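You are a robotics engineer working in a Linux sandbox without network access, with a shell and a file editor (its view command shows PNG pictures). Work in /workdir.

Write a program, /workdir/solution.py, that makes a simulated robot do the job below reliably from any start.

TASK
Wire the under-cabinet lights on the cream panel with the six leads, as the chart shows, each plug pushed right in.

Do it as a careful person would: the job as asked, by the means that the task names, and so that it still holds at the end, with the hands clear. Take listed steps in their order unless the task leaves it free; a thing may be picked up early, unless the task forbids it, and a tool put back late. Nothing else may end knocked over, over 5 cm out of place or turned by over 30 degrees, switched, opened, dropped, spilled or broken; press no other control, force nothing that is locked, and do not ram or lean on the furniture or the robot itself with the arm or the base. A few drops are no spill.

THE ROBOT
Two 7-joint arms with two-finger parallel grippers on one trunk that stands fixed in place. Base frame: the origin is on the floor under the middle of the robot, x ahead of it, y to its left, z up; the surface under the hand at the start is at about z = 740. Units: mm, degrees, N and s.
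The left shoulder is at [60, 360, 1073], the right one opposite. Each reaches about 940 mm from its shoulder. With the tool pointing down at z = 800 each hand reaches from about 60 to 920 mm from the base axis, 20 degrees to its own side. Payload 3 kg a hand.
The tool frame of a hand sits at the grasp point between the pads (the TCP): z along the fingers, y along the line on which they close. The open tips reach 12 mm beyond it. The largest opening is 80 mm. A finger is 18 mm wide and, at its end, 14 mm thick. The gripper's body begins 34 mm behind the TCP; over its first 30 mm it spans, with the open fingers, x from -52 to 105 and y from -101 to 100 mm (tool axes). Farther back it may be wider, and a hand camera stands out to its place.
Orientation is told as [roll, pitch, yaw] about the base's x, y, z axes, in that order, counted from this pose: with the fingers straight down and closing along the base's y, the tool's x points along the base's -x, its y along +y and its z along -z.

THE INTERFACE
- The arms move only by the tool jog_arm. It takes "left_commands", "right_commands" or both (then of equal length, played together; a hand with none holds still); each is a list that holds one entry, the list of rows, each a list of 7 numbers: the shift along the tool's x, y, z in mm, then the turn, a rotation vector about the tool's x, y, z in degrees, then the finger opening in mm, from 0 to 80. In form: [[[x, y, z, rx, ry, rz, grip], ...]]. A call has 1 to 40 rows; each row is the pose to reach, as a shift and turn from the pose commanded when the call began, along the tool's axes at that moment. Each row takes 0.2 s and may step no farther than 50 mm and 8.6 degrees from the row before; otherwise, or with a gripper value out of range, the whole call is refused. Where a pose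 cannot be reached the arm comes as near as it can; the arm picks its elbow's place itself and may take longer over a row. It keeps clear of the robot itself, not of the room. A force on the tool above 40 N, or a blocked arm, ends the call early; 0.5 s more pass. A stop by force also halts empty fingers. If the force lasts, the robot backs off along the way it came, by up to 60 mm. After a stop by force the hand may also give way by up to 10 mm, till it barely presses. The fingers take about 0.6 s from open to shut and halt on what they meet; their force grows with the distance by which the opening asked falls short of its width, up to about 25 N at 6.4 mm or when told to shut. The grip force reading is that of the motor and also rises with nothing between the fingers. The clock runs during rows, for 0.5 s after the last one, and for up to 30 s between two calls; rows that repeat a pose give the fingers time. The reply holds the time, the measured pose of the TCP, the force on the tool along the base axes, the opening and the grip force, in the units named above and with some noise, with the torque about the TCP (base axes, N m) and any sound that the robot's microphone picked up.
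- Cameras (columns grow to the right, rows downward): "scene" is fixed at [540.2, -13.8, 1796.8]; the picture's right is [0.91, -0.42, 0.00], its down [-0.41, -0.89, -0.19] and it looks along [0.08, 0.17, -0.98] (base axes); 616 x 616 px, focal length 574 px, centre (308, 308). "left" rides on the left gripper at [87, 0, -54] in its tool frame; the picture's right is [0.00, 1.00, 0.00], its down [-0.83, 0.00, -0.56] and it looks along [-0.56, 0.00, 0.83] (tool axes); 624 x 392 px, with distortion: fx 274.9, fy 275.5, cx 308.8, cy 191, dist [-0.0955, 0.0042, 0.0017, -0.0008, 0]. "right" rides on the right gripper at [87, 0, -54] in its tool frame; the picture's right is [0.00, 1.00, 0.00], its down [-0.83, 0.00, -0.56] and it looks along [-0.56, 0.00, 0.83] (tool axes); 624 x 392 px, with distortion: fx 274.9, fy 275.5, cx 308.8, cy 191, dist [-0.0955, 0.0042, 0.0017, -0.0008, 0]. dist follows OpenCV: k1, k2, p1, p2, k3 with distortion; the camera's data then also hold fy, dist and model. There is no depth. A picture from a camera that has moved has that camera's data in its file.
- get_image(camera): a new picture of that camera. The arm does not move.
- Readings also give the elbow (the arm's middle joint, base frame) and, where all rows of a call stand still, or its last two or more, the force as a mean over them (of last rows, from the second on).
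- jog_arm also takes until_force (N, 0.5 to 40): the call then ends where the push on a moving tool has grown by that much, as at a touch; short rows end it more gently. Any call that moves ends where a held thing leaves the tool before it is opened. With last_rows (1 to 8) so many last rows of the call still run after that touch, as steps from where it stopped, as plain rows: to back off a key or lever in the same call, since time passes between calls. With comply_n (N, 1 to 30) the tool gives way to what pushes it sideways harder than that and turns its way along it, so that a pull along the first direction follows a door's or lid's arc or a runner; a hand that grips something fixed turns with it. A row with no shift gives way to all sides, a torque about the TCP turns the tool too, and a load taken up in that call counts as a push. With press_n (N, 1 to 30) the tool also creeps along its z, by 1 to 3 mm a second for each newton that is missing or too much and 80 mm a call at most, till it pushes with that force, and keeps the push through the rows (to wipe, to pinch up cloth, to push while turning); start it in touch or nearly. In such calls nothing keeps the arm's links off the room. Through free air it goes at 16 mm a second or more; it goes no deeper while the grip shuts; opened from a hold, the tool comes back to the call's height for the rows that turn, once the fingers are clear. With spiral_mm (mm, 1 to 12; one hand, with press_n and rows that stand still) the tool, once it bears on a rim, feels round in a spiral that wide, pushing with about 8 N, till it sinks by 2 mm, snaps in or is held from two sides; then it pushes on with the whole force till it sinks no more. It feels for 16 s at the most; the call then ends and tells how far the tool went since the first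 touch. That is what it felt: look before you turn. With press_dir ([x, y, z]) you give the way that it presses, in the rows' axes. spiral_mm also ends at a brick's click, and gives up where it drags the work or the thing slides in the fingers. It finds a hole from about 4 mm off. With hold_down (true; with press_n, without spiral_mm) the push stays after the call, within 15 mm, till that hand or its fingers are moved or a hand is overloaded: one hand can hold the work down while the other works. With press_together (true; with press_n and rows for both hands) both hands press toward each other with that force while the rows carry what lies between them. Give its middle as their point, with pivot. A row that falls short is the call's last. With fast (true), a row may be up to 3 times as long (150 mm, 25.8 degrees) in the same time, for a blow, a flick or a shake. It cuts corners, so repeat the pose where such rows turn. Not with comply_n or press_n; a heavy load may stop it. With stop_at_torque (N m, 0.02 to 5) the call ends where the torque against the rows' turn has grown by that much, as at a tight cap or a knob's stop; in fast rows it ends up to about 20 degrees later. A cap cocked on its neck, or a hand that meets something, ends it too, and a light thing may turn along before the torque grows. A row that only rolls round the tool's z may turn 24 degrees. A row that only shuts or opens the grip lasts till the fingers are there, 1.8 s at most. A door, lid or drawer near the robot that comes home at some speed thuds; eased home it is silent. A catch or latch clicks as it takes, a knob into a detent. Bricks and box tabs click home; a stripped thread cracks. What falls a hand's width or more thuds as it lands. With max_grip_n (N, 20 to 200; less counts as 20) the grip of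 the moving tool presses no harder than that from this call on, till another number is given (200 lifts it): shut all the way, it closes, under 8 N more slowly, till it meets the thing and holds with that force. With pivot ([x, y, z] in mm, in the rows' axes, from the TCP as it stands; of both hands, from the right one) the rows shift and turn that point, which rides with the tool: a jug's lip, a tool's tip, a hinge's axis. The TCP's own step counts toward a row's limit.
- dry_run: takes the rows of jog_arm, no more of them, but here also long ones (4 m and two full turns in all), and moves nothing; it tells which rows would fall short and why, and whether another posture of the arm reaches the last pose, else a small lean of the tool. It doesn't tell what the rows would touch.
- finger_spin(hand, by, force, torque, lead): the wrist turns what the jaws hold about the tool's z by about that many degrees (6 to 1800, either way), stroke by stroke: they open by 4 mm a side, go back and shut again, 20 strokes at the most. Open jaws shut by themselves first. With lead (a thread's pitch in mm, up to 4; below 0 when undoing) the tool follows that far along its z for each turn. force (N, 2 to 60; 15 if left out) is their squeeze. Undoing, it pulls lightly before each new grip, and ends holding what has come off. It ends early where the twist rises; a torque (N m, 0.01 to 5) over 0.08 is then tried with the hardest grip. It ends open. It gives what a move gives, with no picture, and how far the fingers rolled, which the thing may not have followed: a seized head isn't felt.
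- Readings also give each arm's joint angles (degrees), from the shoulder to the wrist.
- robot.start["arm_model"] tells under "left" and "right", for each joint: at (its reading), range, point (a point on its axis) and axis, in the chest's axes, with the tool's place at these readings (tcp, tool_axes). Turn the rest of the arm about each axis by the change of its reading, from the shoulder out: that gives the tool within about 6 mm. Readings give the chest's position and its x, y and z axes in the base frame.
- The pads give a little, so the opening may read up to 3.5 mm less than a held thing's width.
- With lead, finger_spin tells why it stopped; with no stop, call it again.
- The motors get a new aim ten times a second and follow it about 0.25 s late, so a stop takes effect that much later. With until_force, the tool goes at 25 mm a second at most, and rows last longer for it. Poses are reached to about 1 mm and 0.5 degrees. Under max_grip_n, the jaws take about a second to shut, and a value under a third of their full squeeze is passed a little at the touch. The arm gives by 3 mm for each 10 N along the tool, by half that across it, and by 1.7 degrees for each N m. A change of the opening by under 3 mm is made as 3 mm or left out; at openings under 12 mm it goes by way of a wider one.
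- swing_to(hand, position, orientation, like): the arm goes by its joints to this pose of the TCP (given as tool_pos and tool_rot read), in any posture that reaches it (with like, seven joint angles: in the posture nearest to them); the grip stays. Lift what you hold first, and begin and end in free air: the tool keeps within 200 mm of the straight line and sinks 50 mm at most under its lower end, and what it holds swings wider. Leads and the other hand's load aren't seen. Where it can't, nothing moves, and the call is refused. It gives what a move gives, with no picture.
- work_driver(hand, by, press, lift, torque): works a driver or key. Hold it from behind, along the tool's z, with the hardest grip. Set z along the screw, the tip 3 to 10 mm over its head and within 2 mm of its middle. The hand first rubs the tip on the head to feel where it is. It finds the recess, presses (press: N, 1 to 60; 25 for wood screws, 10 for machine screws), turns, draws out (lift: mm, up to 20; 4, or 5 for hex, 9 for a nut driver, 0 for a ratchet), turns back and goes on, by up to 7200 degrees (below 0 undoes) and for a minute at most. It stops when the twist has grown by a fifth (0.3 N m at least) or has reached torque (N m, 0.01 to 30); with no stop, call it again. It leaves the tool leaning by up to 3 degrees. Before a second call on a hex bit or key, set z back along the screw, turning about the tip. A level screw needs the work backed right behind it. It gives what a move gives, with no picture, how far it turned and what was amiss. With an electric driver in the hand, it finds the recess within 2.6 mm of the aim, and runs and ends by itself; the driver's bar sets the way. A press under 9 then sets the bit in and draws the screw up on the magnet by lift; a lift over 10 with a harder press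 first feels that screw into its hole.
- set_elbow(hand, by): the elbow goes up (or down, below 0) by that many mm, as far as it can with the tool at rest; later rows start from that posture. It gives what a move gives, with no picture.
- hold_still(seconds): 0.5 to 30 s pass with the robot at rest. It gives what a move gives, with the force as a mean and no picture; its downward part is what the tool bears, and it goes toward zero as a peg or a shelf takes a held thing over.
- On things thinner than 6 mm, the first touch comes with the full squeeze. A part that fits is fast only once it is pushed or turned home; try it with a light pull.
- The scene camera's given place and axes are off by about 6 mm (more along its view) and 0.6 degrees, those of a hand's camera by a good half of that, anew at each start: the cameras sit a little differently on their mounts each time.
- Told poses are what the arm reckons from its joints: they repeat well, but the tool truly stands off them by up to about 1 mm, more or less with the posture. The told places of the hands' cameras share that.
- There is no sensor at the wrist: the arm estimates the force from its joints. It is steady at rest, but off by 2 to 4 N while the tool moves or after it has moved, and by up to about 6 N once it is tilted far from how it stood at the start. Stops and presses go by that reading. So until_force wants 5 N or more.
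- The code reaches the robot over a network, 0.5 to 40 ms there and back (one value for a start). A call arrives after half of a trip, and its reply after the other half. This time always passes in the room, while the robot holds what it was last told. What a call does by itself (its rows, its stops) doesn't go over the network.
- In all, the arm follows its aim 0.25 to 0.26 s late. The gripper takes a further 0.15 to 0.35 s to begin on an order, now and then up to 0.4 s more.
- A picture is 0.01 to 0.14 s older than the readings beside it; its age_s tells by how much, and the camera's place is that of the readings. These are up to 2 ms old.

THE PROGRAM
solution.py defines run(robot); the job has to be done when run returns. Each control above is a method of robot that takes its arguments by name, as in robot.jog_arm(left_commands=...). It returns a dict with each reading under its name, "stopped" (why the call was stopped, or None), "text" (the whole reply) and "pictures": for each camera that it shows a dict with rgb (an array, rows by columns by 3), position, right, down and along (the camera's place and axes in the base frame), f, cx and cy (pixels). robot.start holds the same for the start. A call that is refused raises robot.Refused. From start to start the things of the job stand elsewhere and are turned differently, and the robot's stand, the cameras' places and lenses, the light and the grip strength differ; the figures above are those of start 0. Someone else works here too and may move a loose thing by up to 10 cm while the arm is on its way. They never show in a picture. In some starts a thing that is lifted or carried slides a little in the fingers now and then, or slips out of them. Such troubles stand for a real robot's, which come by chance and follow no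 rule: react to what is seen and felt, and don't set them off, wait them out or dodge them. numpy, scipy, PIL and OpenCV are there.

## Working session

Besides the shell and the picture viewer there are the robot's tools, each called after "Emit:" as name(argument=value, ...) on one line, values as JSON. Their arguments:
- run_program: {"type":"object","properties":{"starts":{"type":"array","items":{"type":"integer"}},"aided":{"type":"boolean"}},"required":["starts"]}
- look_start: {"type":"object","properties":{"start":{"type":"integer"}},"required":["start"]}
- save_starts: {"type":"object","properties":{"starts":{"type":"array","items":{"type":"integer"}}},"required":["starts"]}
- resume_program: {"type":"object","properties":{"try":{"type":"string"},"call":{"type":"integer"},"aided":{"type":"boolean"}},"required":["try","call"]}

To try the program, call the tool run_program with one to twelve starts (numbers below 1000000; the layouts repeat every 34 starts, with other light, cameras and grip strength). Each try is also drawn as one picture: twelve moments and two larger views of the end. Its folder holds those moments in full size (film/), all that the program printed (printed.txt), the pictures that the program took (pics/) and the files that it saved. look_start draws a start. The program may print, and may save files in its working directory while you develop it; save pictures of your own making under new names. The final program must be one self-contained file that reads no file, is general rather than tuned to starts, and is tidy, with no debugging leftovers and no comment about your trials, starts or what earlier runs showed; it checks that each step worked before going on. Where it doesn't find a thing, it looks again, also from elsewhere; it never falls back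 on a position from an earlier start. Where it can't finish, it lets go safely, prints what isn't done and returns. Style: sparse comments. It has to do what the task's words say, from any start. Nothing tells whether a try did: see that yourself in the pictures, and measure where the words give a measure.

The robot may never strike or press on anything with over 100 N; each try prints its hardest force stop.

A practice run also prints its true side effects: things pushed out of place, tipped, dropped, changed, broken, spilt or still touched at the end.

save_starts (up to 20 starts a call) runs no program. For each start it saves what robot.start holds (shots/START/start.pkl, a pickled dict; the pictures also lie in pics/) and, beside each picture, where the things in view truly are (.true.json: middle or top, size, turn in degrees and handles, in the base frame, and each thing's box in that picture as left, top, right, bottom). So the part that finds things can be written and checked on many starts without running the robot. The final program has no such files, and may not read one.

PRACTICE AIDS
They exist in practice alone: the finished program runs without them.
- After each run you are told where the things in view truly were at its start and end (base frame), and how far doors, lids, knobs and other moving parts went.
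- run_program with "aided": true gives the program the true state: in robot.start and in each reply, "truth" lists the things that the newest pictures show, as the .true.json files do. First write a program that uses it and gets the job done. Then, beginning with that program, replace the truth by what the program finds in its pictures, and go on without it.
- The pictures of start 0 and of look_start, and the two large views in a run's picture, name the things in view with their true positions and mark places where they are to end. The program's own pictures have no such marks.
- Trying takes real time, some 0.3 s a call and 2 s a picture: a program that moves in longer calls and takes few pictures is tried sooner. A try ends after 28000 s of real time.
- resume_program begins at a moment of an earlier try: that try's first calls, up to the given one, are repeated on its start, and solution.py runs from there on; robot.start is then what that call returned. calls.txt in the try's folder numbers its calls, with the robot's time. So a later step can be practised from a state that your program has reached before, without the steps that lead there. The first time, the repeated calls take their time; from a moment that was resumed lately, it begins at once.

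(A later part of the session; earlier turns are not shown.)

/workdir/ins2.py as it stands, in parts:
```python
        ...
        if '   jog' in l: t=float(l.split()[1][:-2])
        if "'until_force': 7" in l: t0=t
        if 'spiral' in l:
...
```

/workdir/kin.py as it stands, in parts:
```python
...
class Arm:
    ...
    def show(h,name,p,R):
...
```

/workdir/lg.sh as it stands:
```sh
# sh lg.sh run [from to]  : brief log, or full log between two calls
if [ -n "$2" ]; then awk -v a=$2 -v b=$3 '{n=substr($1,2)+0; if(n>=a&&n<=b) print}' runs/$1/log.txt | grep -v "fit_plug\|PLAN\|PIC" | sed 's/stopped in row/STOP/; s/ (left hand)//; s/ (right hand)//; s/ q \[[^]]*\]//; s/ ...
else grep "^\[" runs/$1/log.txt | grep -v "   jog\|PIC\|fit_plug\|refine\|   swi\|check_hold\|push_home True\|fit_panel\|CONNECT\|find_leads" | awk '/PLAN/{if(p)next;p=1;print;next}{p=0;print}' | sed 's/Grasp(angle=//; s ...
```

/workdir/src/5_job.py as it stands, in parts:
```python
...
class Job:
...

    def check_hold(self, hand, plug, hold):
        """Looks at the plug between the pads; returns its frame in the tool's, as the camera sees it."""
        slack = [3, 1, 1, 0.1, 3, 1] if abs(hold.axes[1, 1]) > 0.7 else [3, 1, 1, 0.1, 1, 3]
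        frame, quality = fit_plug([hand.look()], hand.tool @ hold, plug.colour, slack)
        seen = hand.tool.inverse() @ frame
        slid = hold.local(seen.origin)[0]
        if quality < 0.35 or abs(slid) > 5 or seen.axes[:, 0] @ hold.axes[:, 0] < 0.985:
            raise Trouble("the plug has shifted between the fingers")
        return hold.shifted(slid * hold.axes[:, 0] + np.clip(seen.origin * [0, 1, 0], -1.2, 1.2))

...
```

Emit:
run_program(starts=[1,5,7,14,15,16,17,18,19,20,21,23], aided=true)

```text
start 1: the program ran to its end; ended at 808 s after 484 calls; force stops 0; side effects: none; picture: runs/025_start1/film.png
truly, at the start (base frame, mm): red supply lead middle [570.0, 345.0, 749.0]; red supply plug middle [570.0, 511.0, 754.0], turned -75.0 degrees; red supply plug middle [570.0, 179.0, 754.0], turned -52.0 degrees; red supply lead middle [622.0, 345.0, 749.0]; red supply plug middle [622.0, 511.0, 754.0], turned -75.0 degrees; red supply plug middle [622.0, 179.0, 754.0], turned -53.0 degrees; grey sensor lead middle [674.0, 345.0, 749.0]; grey sensor plug middle [674.0, 513.0, 754.0], turned -79.0 degrees; grey sensor plug middle [674.0, 177.0, 754.0], turned -57.0 degrees; white lamp lead middle [570.0, -85.0, 749.0]; white lamp plug middle [570.0, 80.0, 754.0], turned -71.0 degrees; white lamp plug middle [570.0, -250.0, 754.0], turned -59.0 degrees; white lamp lead middle [622.0, -85.0, 749.0]; white lamp plug middle [622.0, 80.0, 754.0], turned -71.0 degrees; white lamp plug middle [622.0, -250.0, 754.0], turned -59.0 degrees; white lamp lead middle [674.0, -85.0, 749.0]
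truly, at the end (base frame, mm): red supply lead middle [833.0, 344.0, 876.0]; red supply plug middle [816.0, 402.0, 790.0], turned -59.0 degrees; red supply plug middle [816.0, 310.0, 791.0], turned -180.0 degrees; red supply lead middle [822.0, 157.0, 828.0]; red supply plug middle [815.0, 137.0, 791.0], turned -46.0 degrees; red supply plug middle [815.0, 224.0, 791.0], turned -105.0 degrees; grey sensor lead middle [790.0, 335.0, 874.0]; grey sensor plug middle [746.0, 402.0, 788.0], turned -75.0 degrees; grey sensor plug middle [815.0, 267.0, 788.0], turned -180.0 degrees; white lamp lead middle [779.0, 55.0, 855.0]; white lamp plug middle [815.0, 97.0, 791.0], turned -89.0 degrees; white lamp plug middle [745.0, 113.0, 791.0], turned 90.0 degrees; white lamp lead middle [824.0, -9.0, 875.0]; white lamp plug middle [815.0, 58.0, 791.0], turned -90.0 degrees; white lamp plug middle [813.0, -53.0, 791.0], turned -91.0 degrees; white lamp lead middle [790.0, -67.0, 869.0]

start 5: the program ran to its end; ended at 749 s after 471 calls; force stops 0; side effects: none; picture: runs/025_start5/film.png
truly, at the start (base frame, mm): red supply lead middle [570.0, 345.0, 749.0]; red supply plug middle [570.0, 511.0, 754.0], turned -75.0 degrees; red supply plug middle [570.0, 179.0, 754.0], turned -53.0 degrees; red supply lead middle [622.0, 345.0, 749.0]; red supply plug middle [622.0, 511.0, 754.0], turned -75.0 degrees; red supply plug middle [622.0, 179.0, 754.0], turned -53.0 degrees; grey sensor lead middle [674.0, 345.0, 749.0]; grey sensor plug middle [674.0, 513.0, 754.0], turned -79.0 degrees; grey sensor plug middle [674.0, 177.0, 754.0], turned -57.0 degrees; white lamp lead middle [570.0, -85.0, 749.0]; white lamp plug middle [570.0, 80.0,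 754.0], turned -71.0 degrees; white lamp plug middle [570.0, -251.0, 754.0], turned -59.0 degrees; white lamp lead middle [622.0, -85.0, 749.0]; white lamp plug middle [622.0, 80.0, 754.0], turned -71.0 degrees; white lamp plug middle [622.0, -251.0, 754.0], turned -59.0 degrees; white lamp lead middle [674.0, -85.0, 749.0]
truly, at the end (base frame, mm): red supply lead middle [832.0, 341.0, 876.0]; red supply plug middle [817.0, 400.0, 791.0], turned -60.0 degrees; red supply plug middle [816.0, 308.0, 790.0], turned -180.0 degrees; red supply lead middle [825.0, 150.0, 829.0]; red supply plug middle [816.0, 135.0, 791.0], turned -1.0 degrees; red supply plug middle [816.0, 222.0, 791.0], turned -121.0 degrees; grey sensor lead middle [790.0, 333.0, 875.0]; grey sensor plug middle [747.0, 400.0, 789.0], turned -74.0 degrees; grey sensor plug middle [816.0, 265.0, 788.0], turned -180.0 degrees; white lamp lead middle [774.0, 51.0, 846.0]; white lamp plug middle [816.0, 95.0, 791.0], turned -89.0 degrees; white lamp plug middle [746.0, 112.0, 791.0], turned 89.0 degrees; white lamp lead middle [822.0, -15.0, 875.0]; white lamp plug middle [816.0, 55.0, 791.0], turned -90.0 degrees; white lamp plug middle [813.0, -56.0, 791.0], turned -90.0 degrees; white lamp lead middle [789.0, -69.0, 869.0]

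start 7: the program ran to its end; ended at 719 s after 445 calls; force stops 0; side effects: none; picture: runs/025_start7/film.png
truly, at the start (base frame, mm): red supply lead middle [570.0, 345.0, 749.0]; red supply plug middle [570.0, 511.0, 754.0], turned -75.0 degrees; red supply plug middle [570.0, 179.0, 754.0], turned -52.0 degrees; red supply lead middle [622.0, 345.0, 749.0]; red supply plug middle [622.0, 511.0, 754.0], turned -75.0 degrees; red supply plug middle [622.0, 179.0, 754.0], turned -53.0 degrees; grey sensor lead middle [674.0, 345.0, 749.0]; grey sensor plug middle [674.0, 513.0, 754.0], turned -79.0 degrees; grey sensor plug middle [674.0, 177.0, 754.0], turned -57.0 degrees; white lamp lead middle [570.0, -85.0, 749.0]; white lamp plug middle [570.0, 80.0, 754.0], turned -71.0 degrees; white lamp plug middle [570.0, -250.0, 754.0], turned -59.0 degrees; white lamp lead middle [622.0, -85.0, 749.0]; white lamp plug middle [622.0, 80.0, 754.0], turned -71.0 degrees; white lamp plug middle [622.0, -250.0, 754.0], turned -59.0 degrees; white lamp lead middle [674.0, -85.0, 749.0]
truly, at the end (base frame, mm): red supply lead middle [830.0, 342.0, 877.0]; red supply plug middle [815.0, 401.0, 790.0], turned -61.0 degrees; red supply plug middle [815.0, 309.0, 792.0], turned 178.0 degrees; red supply lead middle [822.0, 149.0, 815.0]; red supply plug middle [815.0, 135.0, 790.0], turned -1.0 degrees; red supply plug middle [815.0, 223.0, 791.0], turned -121.0 degrees; grey sensor lead middle [793.0, 335.0, 874.0]; grey sensor plug middle [745.0, 401.0, 788.0], turned -60.0 degrees; grey sensor plug middle [815.0, 266.0, 789.0], turned -180.0 degrees; white lamp lead middle [773.0, 53.0, 848.0]; white lamp plug middle [815.0, 96.0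, 791.0], turned -90.0 degrees; white lamp plug middle [745.0, 112.0, 791.0], turned 89.0 degrees; white lamp lead middle [824.0, -12.0, 875.0]; white lamp plug middle [815.0, 56.0, 791.0], turned -89.0 degrees; white lamp plug middle [812.0, -55.0, 791.0], turned -90.0 degrees; white lamp lead middle [789.0, -68.0, 869.0]

start 14: the program ran to its end; ended at 680 s after 440 calls; force stops 0; side effects: none; picture: runs/025_start14/film.png
truly, at the start (base frame, mm): red supply lead middle [570.0, 345.0, 749.0]; red supply plug middle [570.0, 511.0, 754.0], turned -75.0 degrees; red supply plug middle [570.0, 179.0, 754.0], turned -53.0 degrees; red supply lead middle [622.0, 345.0, 749.0]; red supply plug middle [622.0, 511.0, 754.0], turned -75.0 degrees; red supply plug middle [622.0, 179.0, 754.0], turned -53.0 degrees; grey sensor lead middle [674.0, 345.0, 749.0]; grey sensor plug middle [674.0, 513.0, 754.0], turned -79.0 degrees; grey sensor plug middle [674.0, 177.0, 754.0], turned -57.0 degrees; white lamp lead middle [570.0, -85.0, 749.0]; white lamp plug middle [570.0, 80.0, 754.0], turned -71.0 degrees; white lamp plug middle [570.0, -251.0, 754.0], turned -59.0 degrees; white lamp lead middle [622.0, -85.0, 749.0]; white lamp plug middle [622.0, 80.0, 754.0], turned -71.0 degrees; white lamp plug middle [622.0, -251.0, 754.0], turned -59.0 degrees; white lamp lead middle [674.0, -85.0, 749.0]
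truly, at the end (base frame, mm): red supply lead middle [831.0, 341.0, 876.0]; red supply plug middle [814.0, 400.0, 790.0], turned -60.0 degrees; red supply plug middle [814.0, 308.0, 790.0], turned 180.0 degrees; red supply lead middle [823.0, 149.0, 829.0]; red supply plug middle [815.0, 135.0, 791.0], turned -1.0 degrees; red supply plug middle [814.0, 222.0, 791.0], turned -119.0 degrees; grey sensor lead middle [789.0, 333.0, 874.0]; grey sensor plug middle [744.0, 400.0, 789.0], turned -75.0 degrees; grey sensor plug middle [814.0, 265.0, 788.0], turned 180.0 degrees; white lamp lead middle [773.0, 52.0, 849.0]; white lamp plug middle [814.0, 95.0, 791.0], turned -90.0 degrees; white lamp plug middle [744.0, 111.0, 791.0], turned 89.0 degrees; white lamp lead middle [819.0, -13.0, 876.0]; white lamp plug middle [814.0, 56.0, 791.0], turned -90.0 degrees; white lamp plug middle [813.0, -55.0, 791.0], turned -90.0 degrees; white lamp lead middle [787.0, -70.0, 869.0]

start 15: the program ran to its end; ended at 1077 s after 693 calls; force stops 0; side effects: none; picture: runs/025_start15/film.png
truly, at the start (base frame, mm): red supply lead middle [570.0, 345.0, 749.0]; red supply plug middle [570.0, 511.0, 754.0], turned -75.0 degrees; red supply plug middle [570.0, 179.0, 754.0], turned -52.0 degrees; red supply lead middle [622.0, 345.0, 749.0]; red supply plug middle [622.0, 511.0, 754.0], turned -75.0 degrees; red supply plug middle [622.0, 179.0, 754.0], turned -53.0 degrees; grey sensor lead middle [674.0, 345.0, 749.0]; grey sensor plug middle [674.0, 513.0, 754.0], turned -79.0 degrees; grey sensor plug middle [674.0, 177.0, 754.0], turned -57.0 degrees; white lamp lead middle [570.0, -85.0, 749.0]; white lamp plug middle [570.0, 80.0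, 754.0], turned -71.0 degrees; white lamp plug middle [570.0, -250.0, 754.0], turned -59.0 degrees; white lamp lead middle [622.0, -85.0, 749.0]; white lamp plug middle [622.0, 80.0, 754.0], turned -71.0 degrees; white lamp plug middle [622.0, -250.0, 754.0], turned -59.0 degrees; white lamp lead middle [674.0, -85.0, 749.0]
truly, at the end (base frame, mm): red supply lead middle [831.0, 344.0, 877.0]; red supply plug middle [817.0, 402.0, 791.0], turned -60.0 degrees; red supply plug middle [817.0, 309.0, 790.0], turned 180.0 degrees; red supply lead middle [808.0, 151.0, 815.0]; red supply plug middle [818.0, 136.0, 791.0], turned 0.0 degrees; red supply plug middle [817.0, 224.0, 790.0], turned 179.0 degrees; grey sensor lead middle [793.0, 334.0, 874.0]; grey sensor plug middle [747.0, 401.0, 789.0], turned -75.0 degrees; grey sensor plug middle [817.0, 267.0, 788.0], turned -180.0 degrees; white lamp lead middle [775.0, 52.0, 846.0]; white lamp plug middle [818.0, 96.0, 792.0], turned -89.0 degrees; white lamp plug middle [747.0, 113.0, 791.0], turned 89.0 degrees; white lamp lead middle [820.0, -8.0, 877.0]; white lamp plug middle [818.0, 57.0, 791.0], turned -89.0 degrees; white lamp plug middle [816.0, -54.0, 791.0], turned -91.0 degrees; white lamp lead middle [816.0, -62.0, 819.0]
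BRASS PUCK: the plug did not go in
Not done: the plug in BLACK PUCK did not snap home.

start 16: the program ran to its end; ended at 705 s after 446 calls; force stops 0; side effects: none; picture: runs/025_start16/film.png
truly, at the start (base frame, mm): red supply lead middle [570.0, 345.0, 749.0]; red supply plug middle [570.0, 511.0, 754.0], turned -75.0 degrees; red supply plug middle [570.0, 179.0, 754.0], turned -52.0 degrees; red supply lead middle [622.0, 345.0, 749.0]; red supply plug middle [622.0, 511.0, 754.0], turned -75.0 degrees; red supply plug middle [622.0, 179.0, 754.0], turned -53.0 degrees; grey sensor lead middle [674.0, 345.0, 749.0]; grey sensor plug middle [674.0, 513.0, 754.0], turned -79.0 degrees; grey sensor plug middle [674.0, 177.0, 754.0], turned -57.0 degrees; white lamp lead middle [570.0, -85.0, 749.0]; white lamp plug middle [570.0, 80.0, 754.0], turned -71.0 degrees; white lamp plug middle [570.0, -250.0, 754.0], turned -59.0 degrees; white lamp lead middle [622.0, -85.0, 749.0]; white lamp plug middle [622.0, 80.0, 754.0], turned -71.0 degrees; white lamp plug middle [622.0, -250.0, 754.0], turned -59.0 degrees; white lamp lead middle [674.0, -85.0, 749.0]
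truly, at the end (base frame, mm): red supply lead middle [833.0, 342.0, 876.0]; red supply plug middle [817.0, 400.0, 790.0], turned -60.0 degrees; red supply plug middle [817.0, 308.0, 790.0], turned 180.0 degrees; red supply lead middle [826.0, 153.0, 829.0]; red supply plug middle [816.0, 135.0, 790.0], turned -1.0 degrees; red supply plug middle [816.0, 223.0, 791.0], turned -121.0 degrees; grey sensor lead middle [792.0, 333.0, 874.0]; grey sensor plug middle [747.0, 400.0, 788.0], turned -75.0 degrees; grey sensor plug middle [816.0, 265.0, 789.0], turned 180.0 degrees; white lamp lead middle [774.0, 53.0, 847.0]; white lamp plug middle [816.0, 95.0, 791.0], turned -90.0 degrees; white lamp plug middle [746.0, 113.0, 791.0], turned 89.0 degrees; white lamp lead middle [825.0, -15.0, 876.0]; white lamp plug middle [816.0, 56.0, 791.0], turned -89.0 degrees; white lamp plug middle [815.0, -56.0, 793.0], turned -90.0 degrees; white lamp lead middle [777.0, -53.0, 811.0]

start 17: the program ran to its end; ended at 717 s after 457 calls; force stops 0; side effects: none; picture: runs/025_start17/film.png
truly, at the start (base frame, mm): red supply lead middle [570.0, 345.0, 749.0]; red supply plug middle [570.0, 511.0, 754.0], turned -75.0 degrees; red supply plug middle [570.0, 179.0, 754.0], turned -53.0 degrees; red supply lead middle [622.0, 345.0, 749.0]; red supply plug middle [622.0, 511.0, 754.0], turned -75.0 degrees; red supply plug middle [622.0, 179.0, 754.0], turned -53.0 degrees; grey sensor lead middle [674.0, 345.0, 749.0]; grey sensor plug middle [674.0, 513.0, 754.0], turned -79.0 degrees; grey sensor plug middle [674.0, 177.0, 754.0], turned -57.0 degrees; white lamp lead middle [570.0, -85.0, 749.0]; white lamp plug middle [570.0, 80.0,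 754.0], turned -71.0 degrees; white lamp plug middle [570.0, -251.0, 754.0], turned -59.0 degrees; white lamp lead middle [622.0, -85.0, 749.0]; white lamp plug middle [622.0, 80.0, 754.0], turned -71.0 degrees; white lamp plug middle [622.0, -251.0, 754.0], turned -59.0 degrees; white lamp lead middle [674.0, -85.0, 749.0]
truly, at the end (base frame, mm): red supply lead middle [833.0, 342.0, 876.0]; red supply plug middle [817.0, 400.0, 791.0], turned -60.0 degrees; red supply plug middle [817.0, 308.0, 790.0], turned 180.0 degrees; red supply lead middle [826.0, 151.0, 829.0]; red supply plug middle [816.0, 135.0, 790.0], turned -2.0 degrees; red supply plug middle [816.0, 222.0, 791.0], turned -121.0 degrees; grey sensor lead middle [790.0, 333.0, 875.0]; grey sensor plug middle [747.0, 400.0, 789.0], turned -75.0 degrees; grey sensor plug middle [816.0, 265.0, 788.0], turned 180.0 degrees; white lamp lead middle [773.0, 49.0, 844.0]; white lamp plug middle [816.0, 94.0, 791.0], turned -90.0 degrees; white lamp plug middle [746.0, 111.0, 791.0], turned 89.0 degrees; white lamp lead middle [829.0, -13.0, 874.0]; white lamp plug middle [816.0, 55.0, 791.0], turned -89.0 degrees; white lamp plug middle [813.0, -56.0, 791.0], turned -91.0 degrees; white lamp lead middle [791.0, -71.0, 868.0]

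start 18: the program ran to its end; ended at 732 s after 455 calls; force stops 0; side effects: none; picture: runs/025_start18/film.png
truly, at the start (base frame, mm): red supply lead middle [570.0, 345.0, 749.0]; red supply plug middle [570.0, 511.0, 754.0], turned -75.0 degrees; red supply plug middle [570.0, 179.0, 754.0], turned -53.0 degrees; red supply lead middle [622.0, 345.0, 749.0]; red supply plug middle [622.0, 511.0, 754.0], turned -75.0 degrees; red supply plug middle [622.0, 179.0, 754.0], turned -53.0 degrees; grey sensor lead middle [674.0, 345.0, 749.0]; grey sensor plug middle [674.0, 513.0, 754.0], turned -79.0 degrees; grey sensor plug middle [674.0, 177.0, 754.0], turned -57.0 degrees; white lamp lead middle [570.0, -85.0, 749.0]; white lamp plug middle [570.0, 80.0, 754.0], turned -71.0 degrees; white lamp plug middle [570.0, -251.0, 754.0], turned -59.0 degrees; white lamp lead middle [622.0, -85.0, 749.0]; white lamp plug middle [622.0, 80.0, 754.0], turned -71.0 degrees; white lamp plug middle [622.0, -251.0, 754.0], turned -59.0 degrees; white lamp lead middle [674.0, -85.0, 749.0]
truly, at the end (base frame, mm): red supply lead middle [826.0, 341.0, 877.0]; red supply plug middle [814.0, 401.0, 791.0], turned -75.0 degrees; red supply plug middle [813.0, 308.0, 791.0], turned 179.0 degrees; red supply lead middle [815.0, 146.0, 829.0]; red supply plug middle [814.0, 136.0, 790.0], turned 0.0 degrees; red supply plug middle [814.0, 223.0, 791.0], turned 178.0 degrees; grey sensor lead middle [788.0, 333.0, 874.0]; grey sensor plug middle [743.0, 400.0, 788.0], turned -75.0 degrees; grey sensor plug middle [814.0, 266.0, 788.0], turned -180.0 degrees; white lamp lead middle [773.0, 53.0, 849.0]; white lamp plug middle [814.0, 95.0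, 791.0], turned -89.0 degrees; white lamp plug middle [744.0, 112.0, 791.0], turned 89.0 degrees; white lamp lead middle [823.0, -11.0, 876.0]; white lamp plug middle [814.0, 56.0, 791.0], turned -89.0 degrees; white lamp plug middle [813.0, -55.0, 791.0], turned -90.0 degrees; white lamp lead middle [789.0, -69.0, 869.0]

start 19: the program ran to its end; ended at 739 s after 482 calls; force stops 0; side effects: none; picture: runs/025_start19/film.png
truly, at the start (base frame, mm): red supply lead middle [570.0, 345.0, 749.0]; red supply plug middle [570.0, 511.0, 754.0], turned -75.0 degrees; red supply plug middle [570.0, 179.0, 754.0], turned -53.0 degrees; red supply lead middle [622.0, 345.0, 749.0]; red supply plug middle [622.0, 511.0, 754.0], turned -75.0 degrees; red supply plug middle [622.0, 179.0, 754.0], turned -53.0 degrees; grey sensor lead middle [674.0, 345.0, 749.0]; grey sensor plug middle [674.0, 513.0, 754.0], turned -79.0 degrees; grey sensor plug middle [674.0, 177.0, 754.0], turned -57.0 degrees; white lamp lead middle [570.0, -85.0, 749.0]; white lamp plug middle [570.0, 80.0, 754.0], turned -71.0 degrees; white lamp plug middle [570.0, -251.0, 754.0], turned -59.0 degrees; white lamp lead middle [622.0, -85.0, 749.0]; white lamp plug middle [622.0, 80.0, 754.0], turned -71.0 degrees; white lamp plug middle [622.0, -251.0, 754.0], turned -59.0 degrees; white lamp lead middle [674.0, -85.0, 749.0]
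truly, at the end (base frame, mm): red supply lead middle [832.0, 343.0, 876.0]; red supply plug middle [816.0, 401.0, 790.0], turned -59.0 degrees; red supply plug middle [816.0, 309.0, 790.0], turned -180.0 degrees; red supply lead middle [853.0, 162.0, 809.0]; red supply plug middle [816.0, 136.0, 791.0], turned -1.0 degrees; red supply plug middle [816.0, 223.0, 791.0], turned -15.0 degrees; grey sensor lead middle [793.0, 332.0, 873.0]; grey sensor plug middle [746.0, 401.0, 789.0], turned -75.0 degrees; grey sensor plug middle [816.0, 266.0, 788.0], turned -180.0 degrees; white lamp lead middle [774.0, 53.0, 848.0]; white lamp plug middle [816.0, 96.0, 791.0], turned -89.0 degrees; white lamp plug middle [746.0, 113.0, 791.0], turned 89.0 degrees; white lamp lead middle [824.0, -10.0, 876.0]; white lamp plug middle [816.0, 57.0, 791.0], turned -90.0 degrees; white lamp plug middle [815.0, -54.0, 791.0], turned -90.0 degrees; white lamp lead middle [790.0, -67.0, 869.0]

start 20: the program ran to its end; ended at 860 s after 545 calls; force stops 1, the hardest at 40 N; side effects: none; picture: runs/025_start20/film.png
truly, at the start (base frame, mm): red supply lead middle [570.0, 345.0, 749.0]; red supply plug middle [570.0, 511.0, 754.0], turned -75.0 degrees; red supply plug middle [570.0, 179.0, 754.0], turned -52.0 degrees; red supply lead middle [622.0, 345.0, 749.0]; red supply plug middle [622.0, 511.0, 754.0], turned -75.0 degrees; red supply plug middle [622.0, 179.0, 754.0], turned -53.0 degrees; grey sensor lead middle [674.0, 345.0, 749.0]; grey sensor plug middle [674.0, 513.0, 754.0], turned -79.0 degrees; grey sensor plug middle [674.0, 177.0, 754.0], turned -57.0 degrees; white lamp lead middle [570.0, -85.0, 749.0]; white lamp plug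 middle [570.0, 80.0, 754.0], turned -71.0 degrees; white lamp plug middle [570.0, -250.0, 754.0], turned -59.0 degrees; white lamp lead middle [622.0, -85.0, 749.0]; white lamp plug middle [622.0, 80.0, 754.0], turned -71.0 degrees; white lamp plug middle [622.0, -250.0, 754.0], turned -59.0 degrees; white lamp lead middle [674.0, -85.0, 749.0]
truly, at the end (base frame, mm): red supply lead middle [837.0, 346.0, 876.0]; red supply plug middle [820.0, 404.0, 790.0], turned -60.0 degrees; red supply plug middle [820.0, 312.0, 791.0], turned 180.0 degrees; red supply lead middle [826.0, 148.0, 820.0]; red supply plug middle [818.0, 139.0, 790.0], turned -1.0 degrees; red supply plug middle [819.0, 226.0, 793.0], turned 178.0 degrees; grey sensor lead middle [798.0, 337.0, 873.0]; grey sensor plug middle [750.0, 405.0, 788.0], turned -75.0 degrees; grey sensor plug middle [819.0, 269.0, 789.0], turned 179.0 degrees; white lamp lead middle [776.0, 54.0, 847.0]; white lamp plug middle [818.0, 98.0, 791.0], turned -90.0 degrees; white lamp plug middle [748.0, 116.0, 791.0], turned 88.0 degrees; white lamp lead middle [834.0, -1.0, 874.0]; white lamp plug middle [818.0, 60.0, 791.0], turned -88.0 degrees; white lamp plug middle [815.0, -52.0, 791.0], turned -90.0 degrees; white lamp lead middle [784.0, -72.0, 861.0]
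BRASS PUCK: the plug did not go in

start 21: the program ran to its end; ended at 721 s after 440 calls; force stops 0; side effects: none; picture: runs/025_start21/film.png
truly, at the start (base frame, mm): red supply lead middle [570.0, 395.0, 749.0]; red supply plug middle [570.0, 561.0, 754.0], turned -75.0 degrees; red supply plug middle [570.0, 229.0, 754.0], turned -52.0 degrees; red supply lead middle [622.0, 395.0, 749.0]; red supply plug middle [622.0, 561.0, 754.0], turned -75.0 degrees; red supply plug middle [622.0, 229.0, 754.0], turned -53.0 degrees; grey sensor lead middle [674.0, 395.0, 749.0]; grey sensor plug middle [674.0, 563.0, 754.0], turned -79.0 degrees; grey sensor plug middle [674.0, 227.0, 754.0], turned -57.0 degrees; white lamp lead middle [570.0, -35.0, 749.0]; white lamp plug middle [570.0, 130.0, 754.0], turned -71.0 degrees; white lamp plug middle [570.0, -200.0, 754.0], turned -59.0 degrees; white lamp lead middle [622.0, -35.0, 749.0]; white lamp plug middle [622.0, 130.0, 754.0], turned -71.0 degrees; white lamp plug middle [622.0, -200.0, 754.0], turned -59.0 degrees; white lamp lead middle [674.0, -35.0, 749.0]
truly, at the end (base frame, mm): red supply lead middle [827.0, 387.0, 877.0]; red supply plug middle [811.0, 446.0, 791.0], turned -59.0 degrees; red supply plug middle [811.0, 354.0, 790.0], turned -179.0 degrees; red supply lead middle [819.0, 190.0, 819.0]; red supply plug middle [812.0, 181.0, 791.0], turned 1.0 degrees; red supply plug middle [812.0, 268.0, 791.0], turned 178.0 degrees; grey sensor lead middle [785.0, 378.0, 874.0]; grey sensor plug middle [741.0, 446.0, 788.0], turned -74.0 degrees; grey sensor plug middle [811.0, 311.0, 788.0], turned -180.0 degrees; white lamp lead middle [767.0, 95.0, 843.0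]; white lamp plug middle [812.0, 140.0, 791.0], turned -90.0 degrees; white lamp plug middle [742.0, 157.0, 791.0], turned 89.0 degrees; white lamp lead middle [810.0, 30.0, 876.0]; white lamp plug middle [813.0, 102.0, 791.0], turned -90.0 degrees; white lamp plug middle [811.0, -10.0, 791.0], turned -89.0 degrees; white lamp lead middle [783.0, -25.0, 869.0]

start 23: the program ran to its end; ended at 754 s after 457 calls; force stops 0; side effects: none; picture: runs/025_start23/film.png
truly, at the start (base frame, mm): red supply lead middle [570.0, 345.0, 749.0]; red supply plug middle [570.0, 511.0, 754.0], turned -75.0 degrees; red supply plug middle [570.0, 179.0, 754.0], turned -52.0 degrees; red supply lead middle [622.0, 345.0, 749.0]; red supply plug middle [622.0, 511.0, 754.0], turned -75.0 degrees; red supply plug middle [622.0, 179.0, 754.0], turned -53.0 degrees; grey sensor lead middle [674.0, 345.0, 749.0]; grey sensor plug middle [674.0, 513.0, 754.0], turned -79.0 degrees; grey sensor plug middle [674.0, 177.0, 754.0], turned -57.0 degrees; white lamp lead middle [570.0, -85.0, 749.0]; white lamp plug middle [570.0, 80.0, 754.0], turned -71.0 degrees; white lamp plug middle [570.0, -250.0, 754.0], turned -59.0 degrees; white lamp lead middle [622.0, -85.0, 749.0]; white lamp plug middle [622.0, 80.0, 754.0], turned -71.0 degrees; white lamp plug middle [622.0, -250.0, 754.0], turned -59.0 degrees; white lamp lead middle [674.0, -85.0, 749.0]
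truly, at the end (base frame, mm): red supply lead middle [830.0, 340.0, 876.0]; red supply plug middle [813.0, 399.0, 790.0], turned -60.0 degrees; red supply plug middle [813.0, 307.0, 791.0], turned 180.0 degrees; red supply lead middle [823.0, 152.0, 828.0]; red supply plug middle [812.0, 134.0, 791.0], turned -1.0 degrees; red supply plug middle [812.0, 221.0, 790.0], turned -105.0 degrees; grey sensor lead middle [788.0, 332.0, 874.0]; grey sensor plug middle [743.0, 399.0, 788.0], turned -75.0 degrees; grey sensor plug middle [812.0, 264.0, 788.0], turned 180.0 degrees; white lamp lead middle [768.0, 51.0, 848.0]; white lamp plug middle [812.0, 94.0, 791.0], turned -90.0 degrees; white lamp plug middle [742.0, 110.0, 791.0], turned 89.0 degrees; white lamp lead middle [810.0, -16.0, 876.0]; white lamp plug middle [812.0, 55.0, 791.0], turned -90.0 degrees; white lamp plug middle [809.0, -57.0, 791.0], turned -90.0 degrees; white lamp lead middle [782.0, -72.0, 869.0]
```

```bash
cd /workdir; cat > show.py <<'E'
"""python3 show.py run 'SOCKET' : log of the insertions at that socket"""
import sys,re
on=False
for l in open(f'runs/{sys.argv[1]}/log.txt'):
    if f' INSERT {sys.argv[2]} ' in l: on=1; print(l.strip())
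    if on==1 and "'until_force': 7" in l: on=2
    if on==1 and 'check_hold' in l: print(l.strip())
    if on==2 and not re.search('PIC|fit_p',l):
        l=re.sub(r' q \[[^]]*\]','',l); l=re.sub(r'stopped in row \d+ \(\w+ hand\): ','',l); l=re.sub(r'the force on the tool changed.*?; the c? ?','TOUCH ',l); l=re.sub(r'it sank and bears.*?the comm?','SANK',l)
        l=re.sub(r"\{'press_n': 15, 'spiral_mm': 4\}",'SPIRAL',l); l=re.sub(r"\{'until_force': (\d+)\}",r'U\1',l)
        print(re.sub(' +',' ',l.strip()).replace(' jog',''))
    if on and (' DONE ' in l or 'TROUBLE' in l): on=False
E
python3 show.py 025_start16 "BRASS PUCK"; python3 show.py 025_start20 "DIMMER OUT"; python3 show.py 025_start7 "DIMMER IN"; python3 show.py 025_start15 "SPLITTER A"
```

```text
[114 181s] INSERT BRASS PUCK lean 270 0.7
[115 181s] check_hold [-1.9 -0.  13. ] ang 44.9 -> [ 0.  -0.5  0. ] (0.1)
[122 193s] r 14 U7 [814.1, -68.3, 809.7] [-0.1, -44.9, 89.7] F [-1.4, -2.5, 2.3] o 11.2 TOUCH
[123 210s] r 5 SPIRAL [813.6, -66.9, 800.1] [0.4, -46.1, 89.8] F [-2.0, -2.7, 3.3] o 11.2 SANK [-0.5, 1.3, -9.0]
[124 211s] r 2 [813.6, -66.5, 800.3] [0.2, -45.2, 90.0] F [-1.0, -2.9, 1.4] o 11.2
[125 212s] r 4 [813.7, -66.6, 800.2] [0.2, -45.3, 90.0] F [-4.3, -3.9, 8.6] o 11.2
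[126 213s] r 4 [813.8, -66.7, 800.2] [0.2, -45.5, 90.1] F [-7.2, -4.4, 15.6] o 11.2
[127 215s] r 4 [814.2, -67.0, 799.2] [0.1, -45.4, 89.9] F [-8.7, -4.9, 20.7] o 11.2 snap
[128 215s] r 1 [814.1, -67.1, 799.6] [-0.2, -45.3, 90.2] F [-1.1, -3.7, 1.6] o 11.2
[128 215s] push_home True off [ 1.2 0.9 -0.9] (0.1)
[129 217s] r 2 [814.1, -67.0, 799.6] [-0.2, -45.3, 90.2] F [-1.2, -4.3, 0.7] o 22.4
[130 218s] r 3 [815.0, -98.9, 831.2] [-0.2, -45.3, 90.2] F [-1.4, -0.2, -2.6] o 22.4
[131 219s] r 3 [814.6, -99.4, 949.9] [-0.1, -45.2, 90.1] F [-2.7, -3.1, -0.9] o 22.4
[131 219s] DONE BRASS PUCK lean/side/z [-1. 1.2 -0.8] real 409
[345 554s] INSERT DIMMER OUT lean 90 0.0
[346 554s] check_hold [-4.4 -0.  13.5] ang 37.9 -> [-4.5 -0.  -0.3] (0.1)
[353 567s] l 14 U7 [815.9, 236.6, 799.9] [0.3, -37.7, -90.8] F [-0.2, -1.2, 1.7] o 14.7 TOUCH
[354 572s] l 5 SPIRAL [814.0, 236.8, 799.4] [1.1, -38.0, -92.3] F [1.0, 0.4, 1.7] o 14.7 SANK [-1.9, 0.3, -0.3]
[355 574s] l 3 [814.1, 236.7, 799.5] [-0.1, -37.7, -90.5] F [0.6, 0.2, 1.8] o 14.7
[356 575s] l 4 [814.2, 236.8, 799.5] [-0.1, -37.9, -90.6] F [-2.5, 0.7, 9.1] o 14.7
[357 576s] l 4 [814.4, 236.9, 799.3] [-0.1, -38.1, -90.7] F [-5.2, 1.1, 16.0] o 14.7
[358 577s] l 4 [814.9, 237.8, 797.4] [0.0, -38.2, -90.8] F [-7.5, 2.5, 20.3] o 14.7
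[359 579s] l 4 [814.9, 237.8, 796.8] [0.0, -38.3, -90.8] F [-9.4, 2.4, 24.3] o 14.7
[360 580s] l 3 [815.1, 238.9, 795.7] [0.2, -38.4, -90.9] F [-8.0, 2.2, 26.3] o 14.7
[361 581s] l 3 [815.3, 239.2, 795.4] [0.1, -38.5, -90.9] F [-11.0, 3.5, 28.1] o 14.7
[362 582s] l 2 [815.0, 240.8, 792.6] [0.0, -38.3, -90.7] F [-0.7, -1.3, 5.0] o 14.7 the force on the tool passed its limit at 40 N (the readings
[363 583s] l 4 [815.0, 240.8, 792.6] [0.0, -38.4, -90.7] F [-3.6, -0.8, 10.1] o 14.7
[364 584s] l 4 [815.1, 240.8, 792.6] [0.0, -38.5, -90.8] F [-7.3, -0.6, 17.2] o 14.7
[365 586s] l 4 [815.2, 240.8, 792.6] [0.0, -38.6, -90.8] F [-10.9, -0.6, 24.3] o 14.7
[366 587s] l 3 [815.2, 240.9, 792.5] [0.0, -38.6, -90.9] F [-12.7, -0.6, 28.0] o 14.7
[367 588s] l 2 [815.3, 240.9, 792.5] [0.0, -38.6, -90.9] F [-14.6, -0.6, 31.6] o 14.7
[368 590s] l 7 [815.2, 240.9, 792.6] [0.1, -38.6, -90.6] F [-0.9, -2.2, 11.4] o 14.7
[369 591s] l 4 [815.3, 240.9, 792.6] [0.1, -38.7, -90.6] F [-4.8, -2.1, 18.3] o 14.7
[370 592s] l 4 [815.3, 240.9, 792.5] [0.1, -38.7, -90.6] F [-7.4, -2.1, 23.7] o 14.7
[371 593s] l 3 [815.3, 240.9, 792.5] [0.1, -38.8, -90.6] F [-10.4, -1.8, 29.0] o 14.7
[372 594s] l 2 [815.4, 240.9, 792.5] [0.1, -38.8, -90.6] F [-11.3, -1.8, 30.9] o 14.7
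[373 595s] l 2 [815.4, 240.9, 792.5] [0.1, -38.8, -90.6] F [-12.2, -1.8, 32.6] o 14.7
[374 598s] l 9 [815.3, 240.3, 793.1] [0.5, -34.9, -90.4] F [-3.8, 9.6, 9.5] o 14.7
[375 599s] l 4 [815.4, 240.3, 793.1] [0.5, -35.0, -90.5] F [-7.2, 9.5, 16.9] o 14.7
[376 600s] l 4 [815.5, 240.3, 793.0] [0.6, -35.1, -90.6] F [-9.5, 9.5, 22.2] o 14.7
[377 601s] l 3 [815.7, 240.4, 792.7] [0.6, -35.3, -90.7] F [-11.6, 9.8, 27.2] o 14.7
[378 602s] l 2 [815.8, 240.4, 792.7] [0.5, -35.3, -90.7] F [-12.5, 9.7, 29.5] o 14.7
[379 603s] l 2 [815.9, 240.3, 792.6] [0.4, -35.2, -90.6] F [-13.4, 10.0, 31.6] o 14.7
[380 606s] l 10 [816.1, 241.1, 792.9] [0.3, -39.3, -90.6] F [1.5, -5.6, 10.1] o 14.7 snap
[381 606s] l 1 [816.2, 241.1, 792.9] [0.0, -39.3, -90.4] F [-3.4, -0.3, 3.0] o 14.7
[381 606s] push_home True off [ 1. 3.8 -1.8] (0.2)
[382 608s] l 2 [816.9, 241.3, 792.9] [0.6, -39.4, -90.8] F [-0.1, -1.4, 3.7] o 25.5
[383 609s] l 4 [816.5, 270.1, 826.9] [0.6, -39.4, -90.8] F [-0.5, -0.5, 1.8] o 25.5
[384 610s] l 4 [816.3, 270.6, 946.9] [0.6, -39.3, -90.7] F [-1.4, 0.3, -0.4] o 25.5
[384 610s] DONE DIMMER OUT lean/side/z [ 3.4 -1. -1.5] real 1361
[360 563s] INSERT DIMMER IN lean 180 2.0
[361 563s] check_hold [ 1.7 -0.  15.2] ang 49.9 -> [-1.   1.1  0. ] (0.1)
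[368 576s] l 14 U7 [806.4, 308.9, 810.4] [0.2, -49.8, -0.5] F [2.6, -0.1, -1.9] o 11.0 TOUCH
[369 593s] l 5 SPIRAL [801.8, 310.4, 806.1] [-1.6, -49.8, -1.5] F [-8.8, -3.6, 7.7] o 11.2 [-4.6, 1.4, -4.0]
[370 594s] l 3 [803.3, 309.5, 806.5] [-0.2, -48.7, -0.5] F [-10.6, -5.3, 6.0] o 11.2
[371 595s] l 4 [803.3, 309.5, 806.2] [-0.1, -49.1, -0.4] F [-11.5, -4.6, 14.6] o 11.2
[372 596s] l 4 [804.8, 309.5, 803.3] [0.0, -48.8, -0.8] F [-9.0, -3.8, 16.9] o 11.2 snap
[373 597s] l 1 [805.0, 309.6, 803.3] [0.2, -48.8, -1.2] F [-6.9, -2.5, 5.7] o 11.2
[373 597s] push_home True off [-1.2 0.6 1.2] (0.1)
[374 599s] l 2 [805.0, 309.5, 803.3] [0.3, -48.7, -1.3] F [1.8, 1.7, -1.4] o 22.2
[375 600s] l 3 [773.9, 312.9, 829.0] [0.8, -49.1, -1.2] F [2.3, 0.5, -2.4] o 22.2
[376 601s] l 4 [773.8, 312.7, 949.8] [0.8, -48.9, -1.2] F [0.8, 1.8, -1.2] o 22.2
[376 601s] DONE DIMMER IN lean/side/z [ 1.6 -0.5 1. ] real 1211
[402 579s] INSERT SPLITTER A lean 90 9.1
[403 579s] check_hold [-2.6 -0.  15.1] ang 36.2 -> [-0.7 -0.6  0. ] (0.1)
[410 591s] l 14 U7 [818.2, 107.4, 808.4] [-0.2, -36.1, -90.1] F [-0.9, -3.1, 0.8] o 11.3 TOUCH
[411 608s] l 5 SPIRAL [815.8, 111.4, 805.2] [1.9, -36.3, -91.2] F [10.2, -1.2, 5.9] o 11.3 [-2.3, 3.7, -3.1]
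[412 609s] l 3 [815.7, 110.7, 805.7] [0.5, -35.1, -90.6] F [10.2, 1.4, 5.3] o 11.3
[413 610s] l 4 [815.6, 110.8, 805.6] [0.6, -35.4, -90.7] F [8.4, 0.8, 11.5] o 11.3
[414 612s] l 4 [815.8, 110.8, 804.8] [0.6, -35.6, -90.7] F [5.7, 1.1, 17.3] o 11.3
[415 613s] l 4 [815.9, 110.8, 804.7] [0.5, -35.6, -90.7] F [2.8, 1.5, 24.4] o 11.3
[416 614s] l 3 [816.1, 110.7, 804.7] [0.5, -35.5, -90.6] F [1.8, 1.8, 27.8] o 11.3
[417 615s] l 3 [816.3, 110.7, 804.6] [0.5, -35.5, -90.7] F [0.2, 2.2, 31.1] o 11.3
[418 617s] l 7 [816.3, 109.8, 805.1] [0.3, -33.0, -90.5] F [7.1, 5.7, 13.8] o 11.3
[419 618s] l 4 [816.2, 109.8, 805.0] [0.4, -33.2, -90.5] F [5.9, 5.7, 19.8] o 11.3
[420 620s] l 4 [816.2, 109.8, 804.7] [0.4, -33.3, -90.5] F [4.1, 6.9, 25.0] o 11.3
[421 621s] l 3 [816.3, 109.7, 804.7] [0.4, -33.3, -90.5] F [2.5, 7.2, 28.4] o 11.3
[422 622s] l 3 [816.2, 109.7, 804.6] [0.5, -33.4, -90.6] F [3.2, 5.5, 30.0] o 11.3
[423 623s] l 2 [816.1, 109.7, 804.2] [0.5, -33.5, -90.6] F [1.7, 5.8, 33.4] o 11.3
[424 625s] l 9 [815.5, 110.0, 803.4] [0.5, -37.1, -90.8] F [11.2, -10.8, 11.3] o 11.3
[425 627s] l 4 [815.5, 110.1, 803.3] [0.5, -37.3, -90.8] F [7.0, -8.4, 18.7] o 11.3
[426 628s] l 4 [815.6, 110.2, 803.3] [0.5, -37.4, -90.9] F [4.7, -7.8, 23.9] o 11.3
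[427 629s] l 3 [815.7, 110.2, 803.2] [0.5, -37.5, -90.9] F [3.1, -7.6, 27.4] o 11.3
[428 630s] l 3 [815.8, 110.3, 803.2] [0.5, -37.6, -90.9] F [1.3, -7.4, 31.0] o 11.3
[429 631s] l 2 [815.8, 110.3, 803.1] [0.6, -37.6, -91.0] F [2.9, -7.3, 32.1] o 11.3
[430 633s] l 9 [815.7, 108.3, 803.7] [0.2, -30.7, -90.2] F [6.9, 7.1, 12.7] o 11.3
[431 635s] l 4 [815.7, 108.1, 801.6] [0.2, -30.8, -90.2] F [5.6, 6.9, 16.1] o 11.3 snap
[432 635s] l 1 [815.5, 108.1, 801.6] [0.2, -30.8, -90.3] F [11.5, -0.3, 5.8] o 11.3
[432 635s] push_home True off [-2.4 0.7 0.2] (0.2)
[433 637s] l 2 [815.6, 108.1, 801.6] [0.2, -30.8, -90.2] F [-0.7, -1.6, 0.4] o 22.3
[434 638s] l 4 [810.4, 127.7, 834.4] [-0.9, -31.1, -90.2] F [-1.1, -1.9, -0.9] o 22.3
[435 639s] l 3 [810.4, 127.2, 948.5] [-1.0, -31.0, -90.0] F [-2.2, -2.4, -1.3] o 22.3
[435 639s] DONE SPLITTER A lean/side/z [ 2.9 2.3 -0.8] real 1359
```

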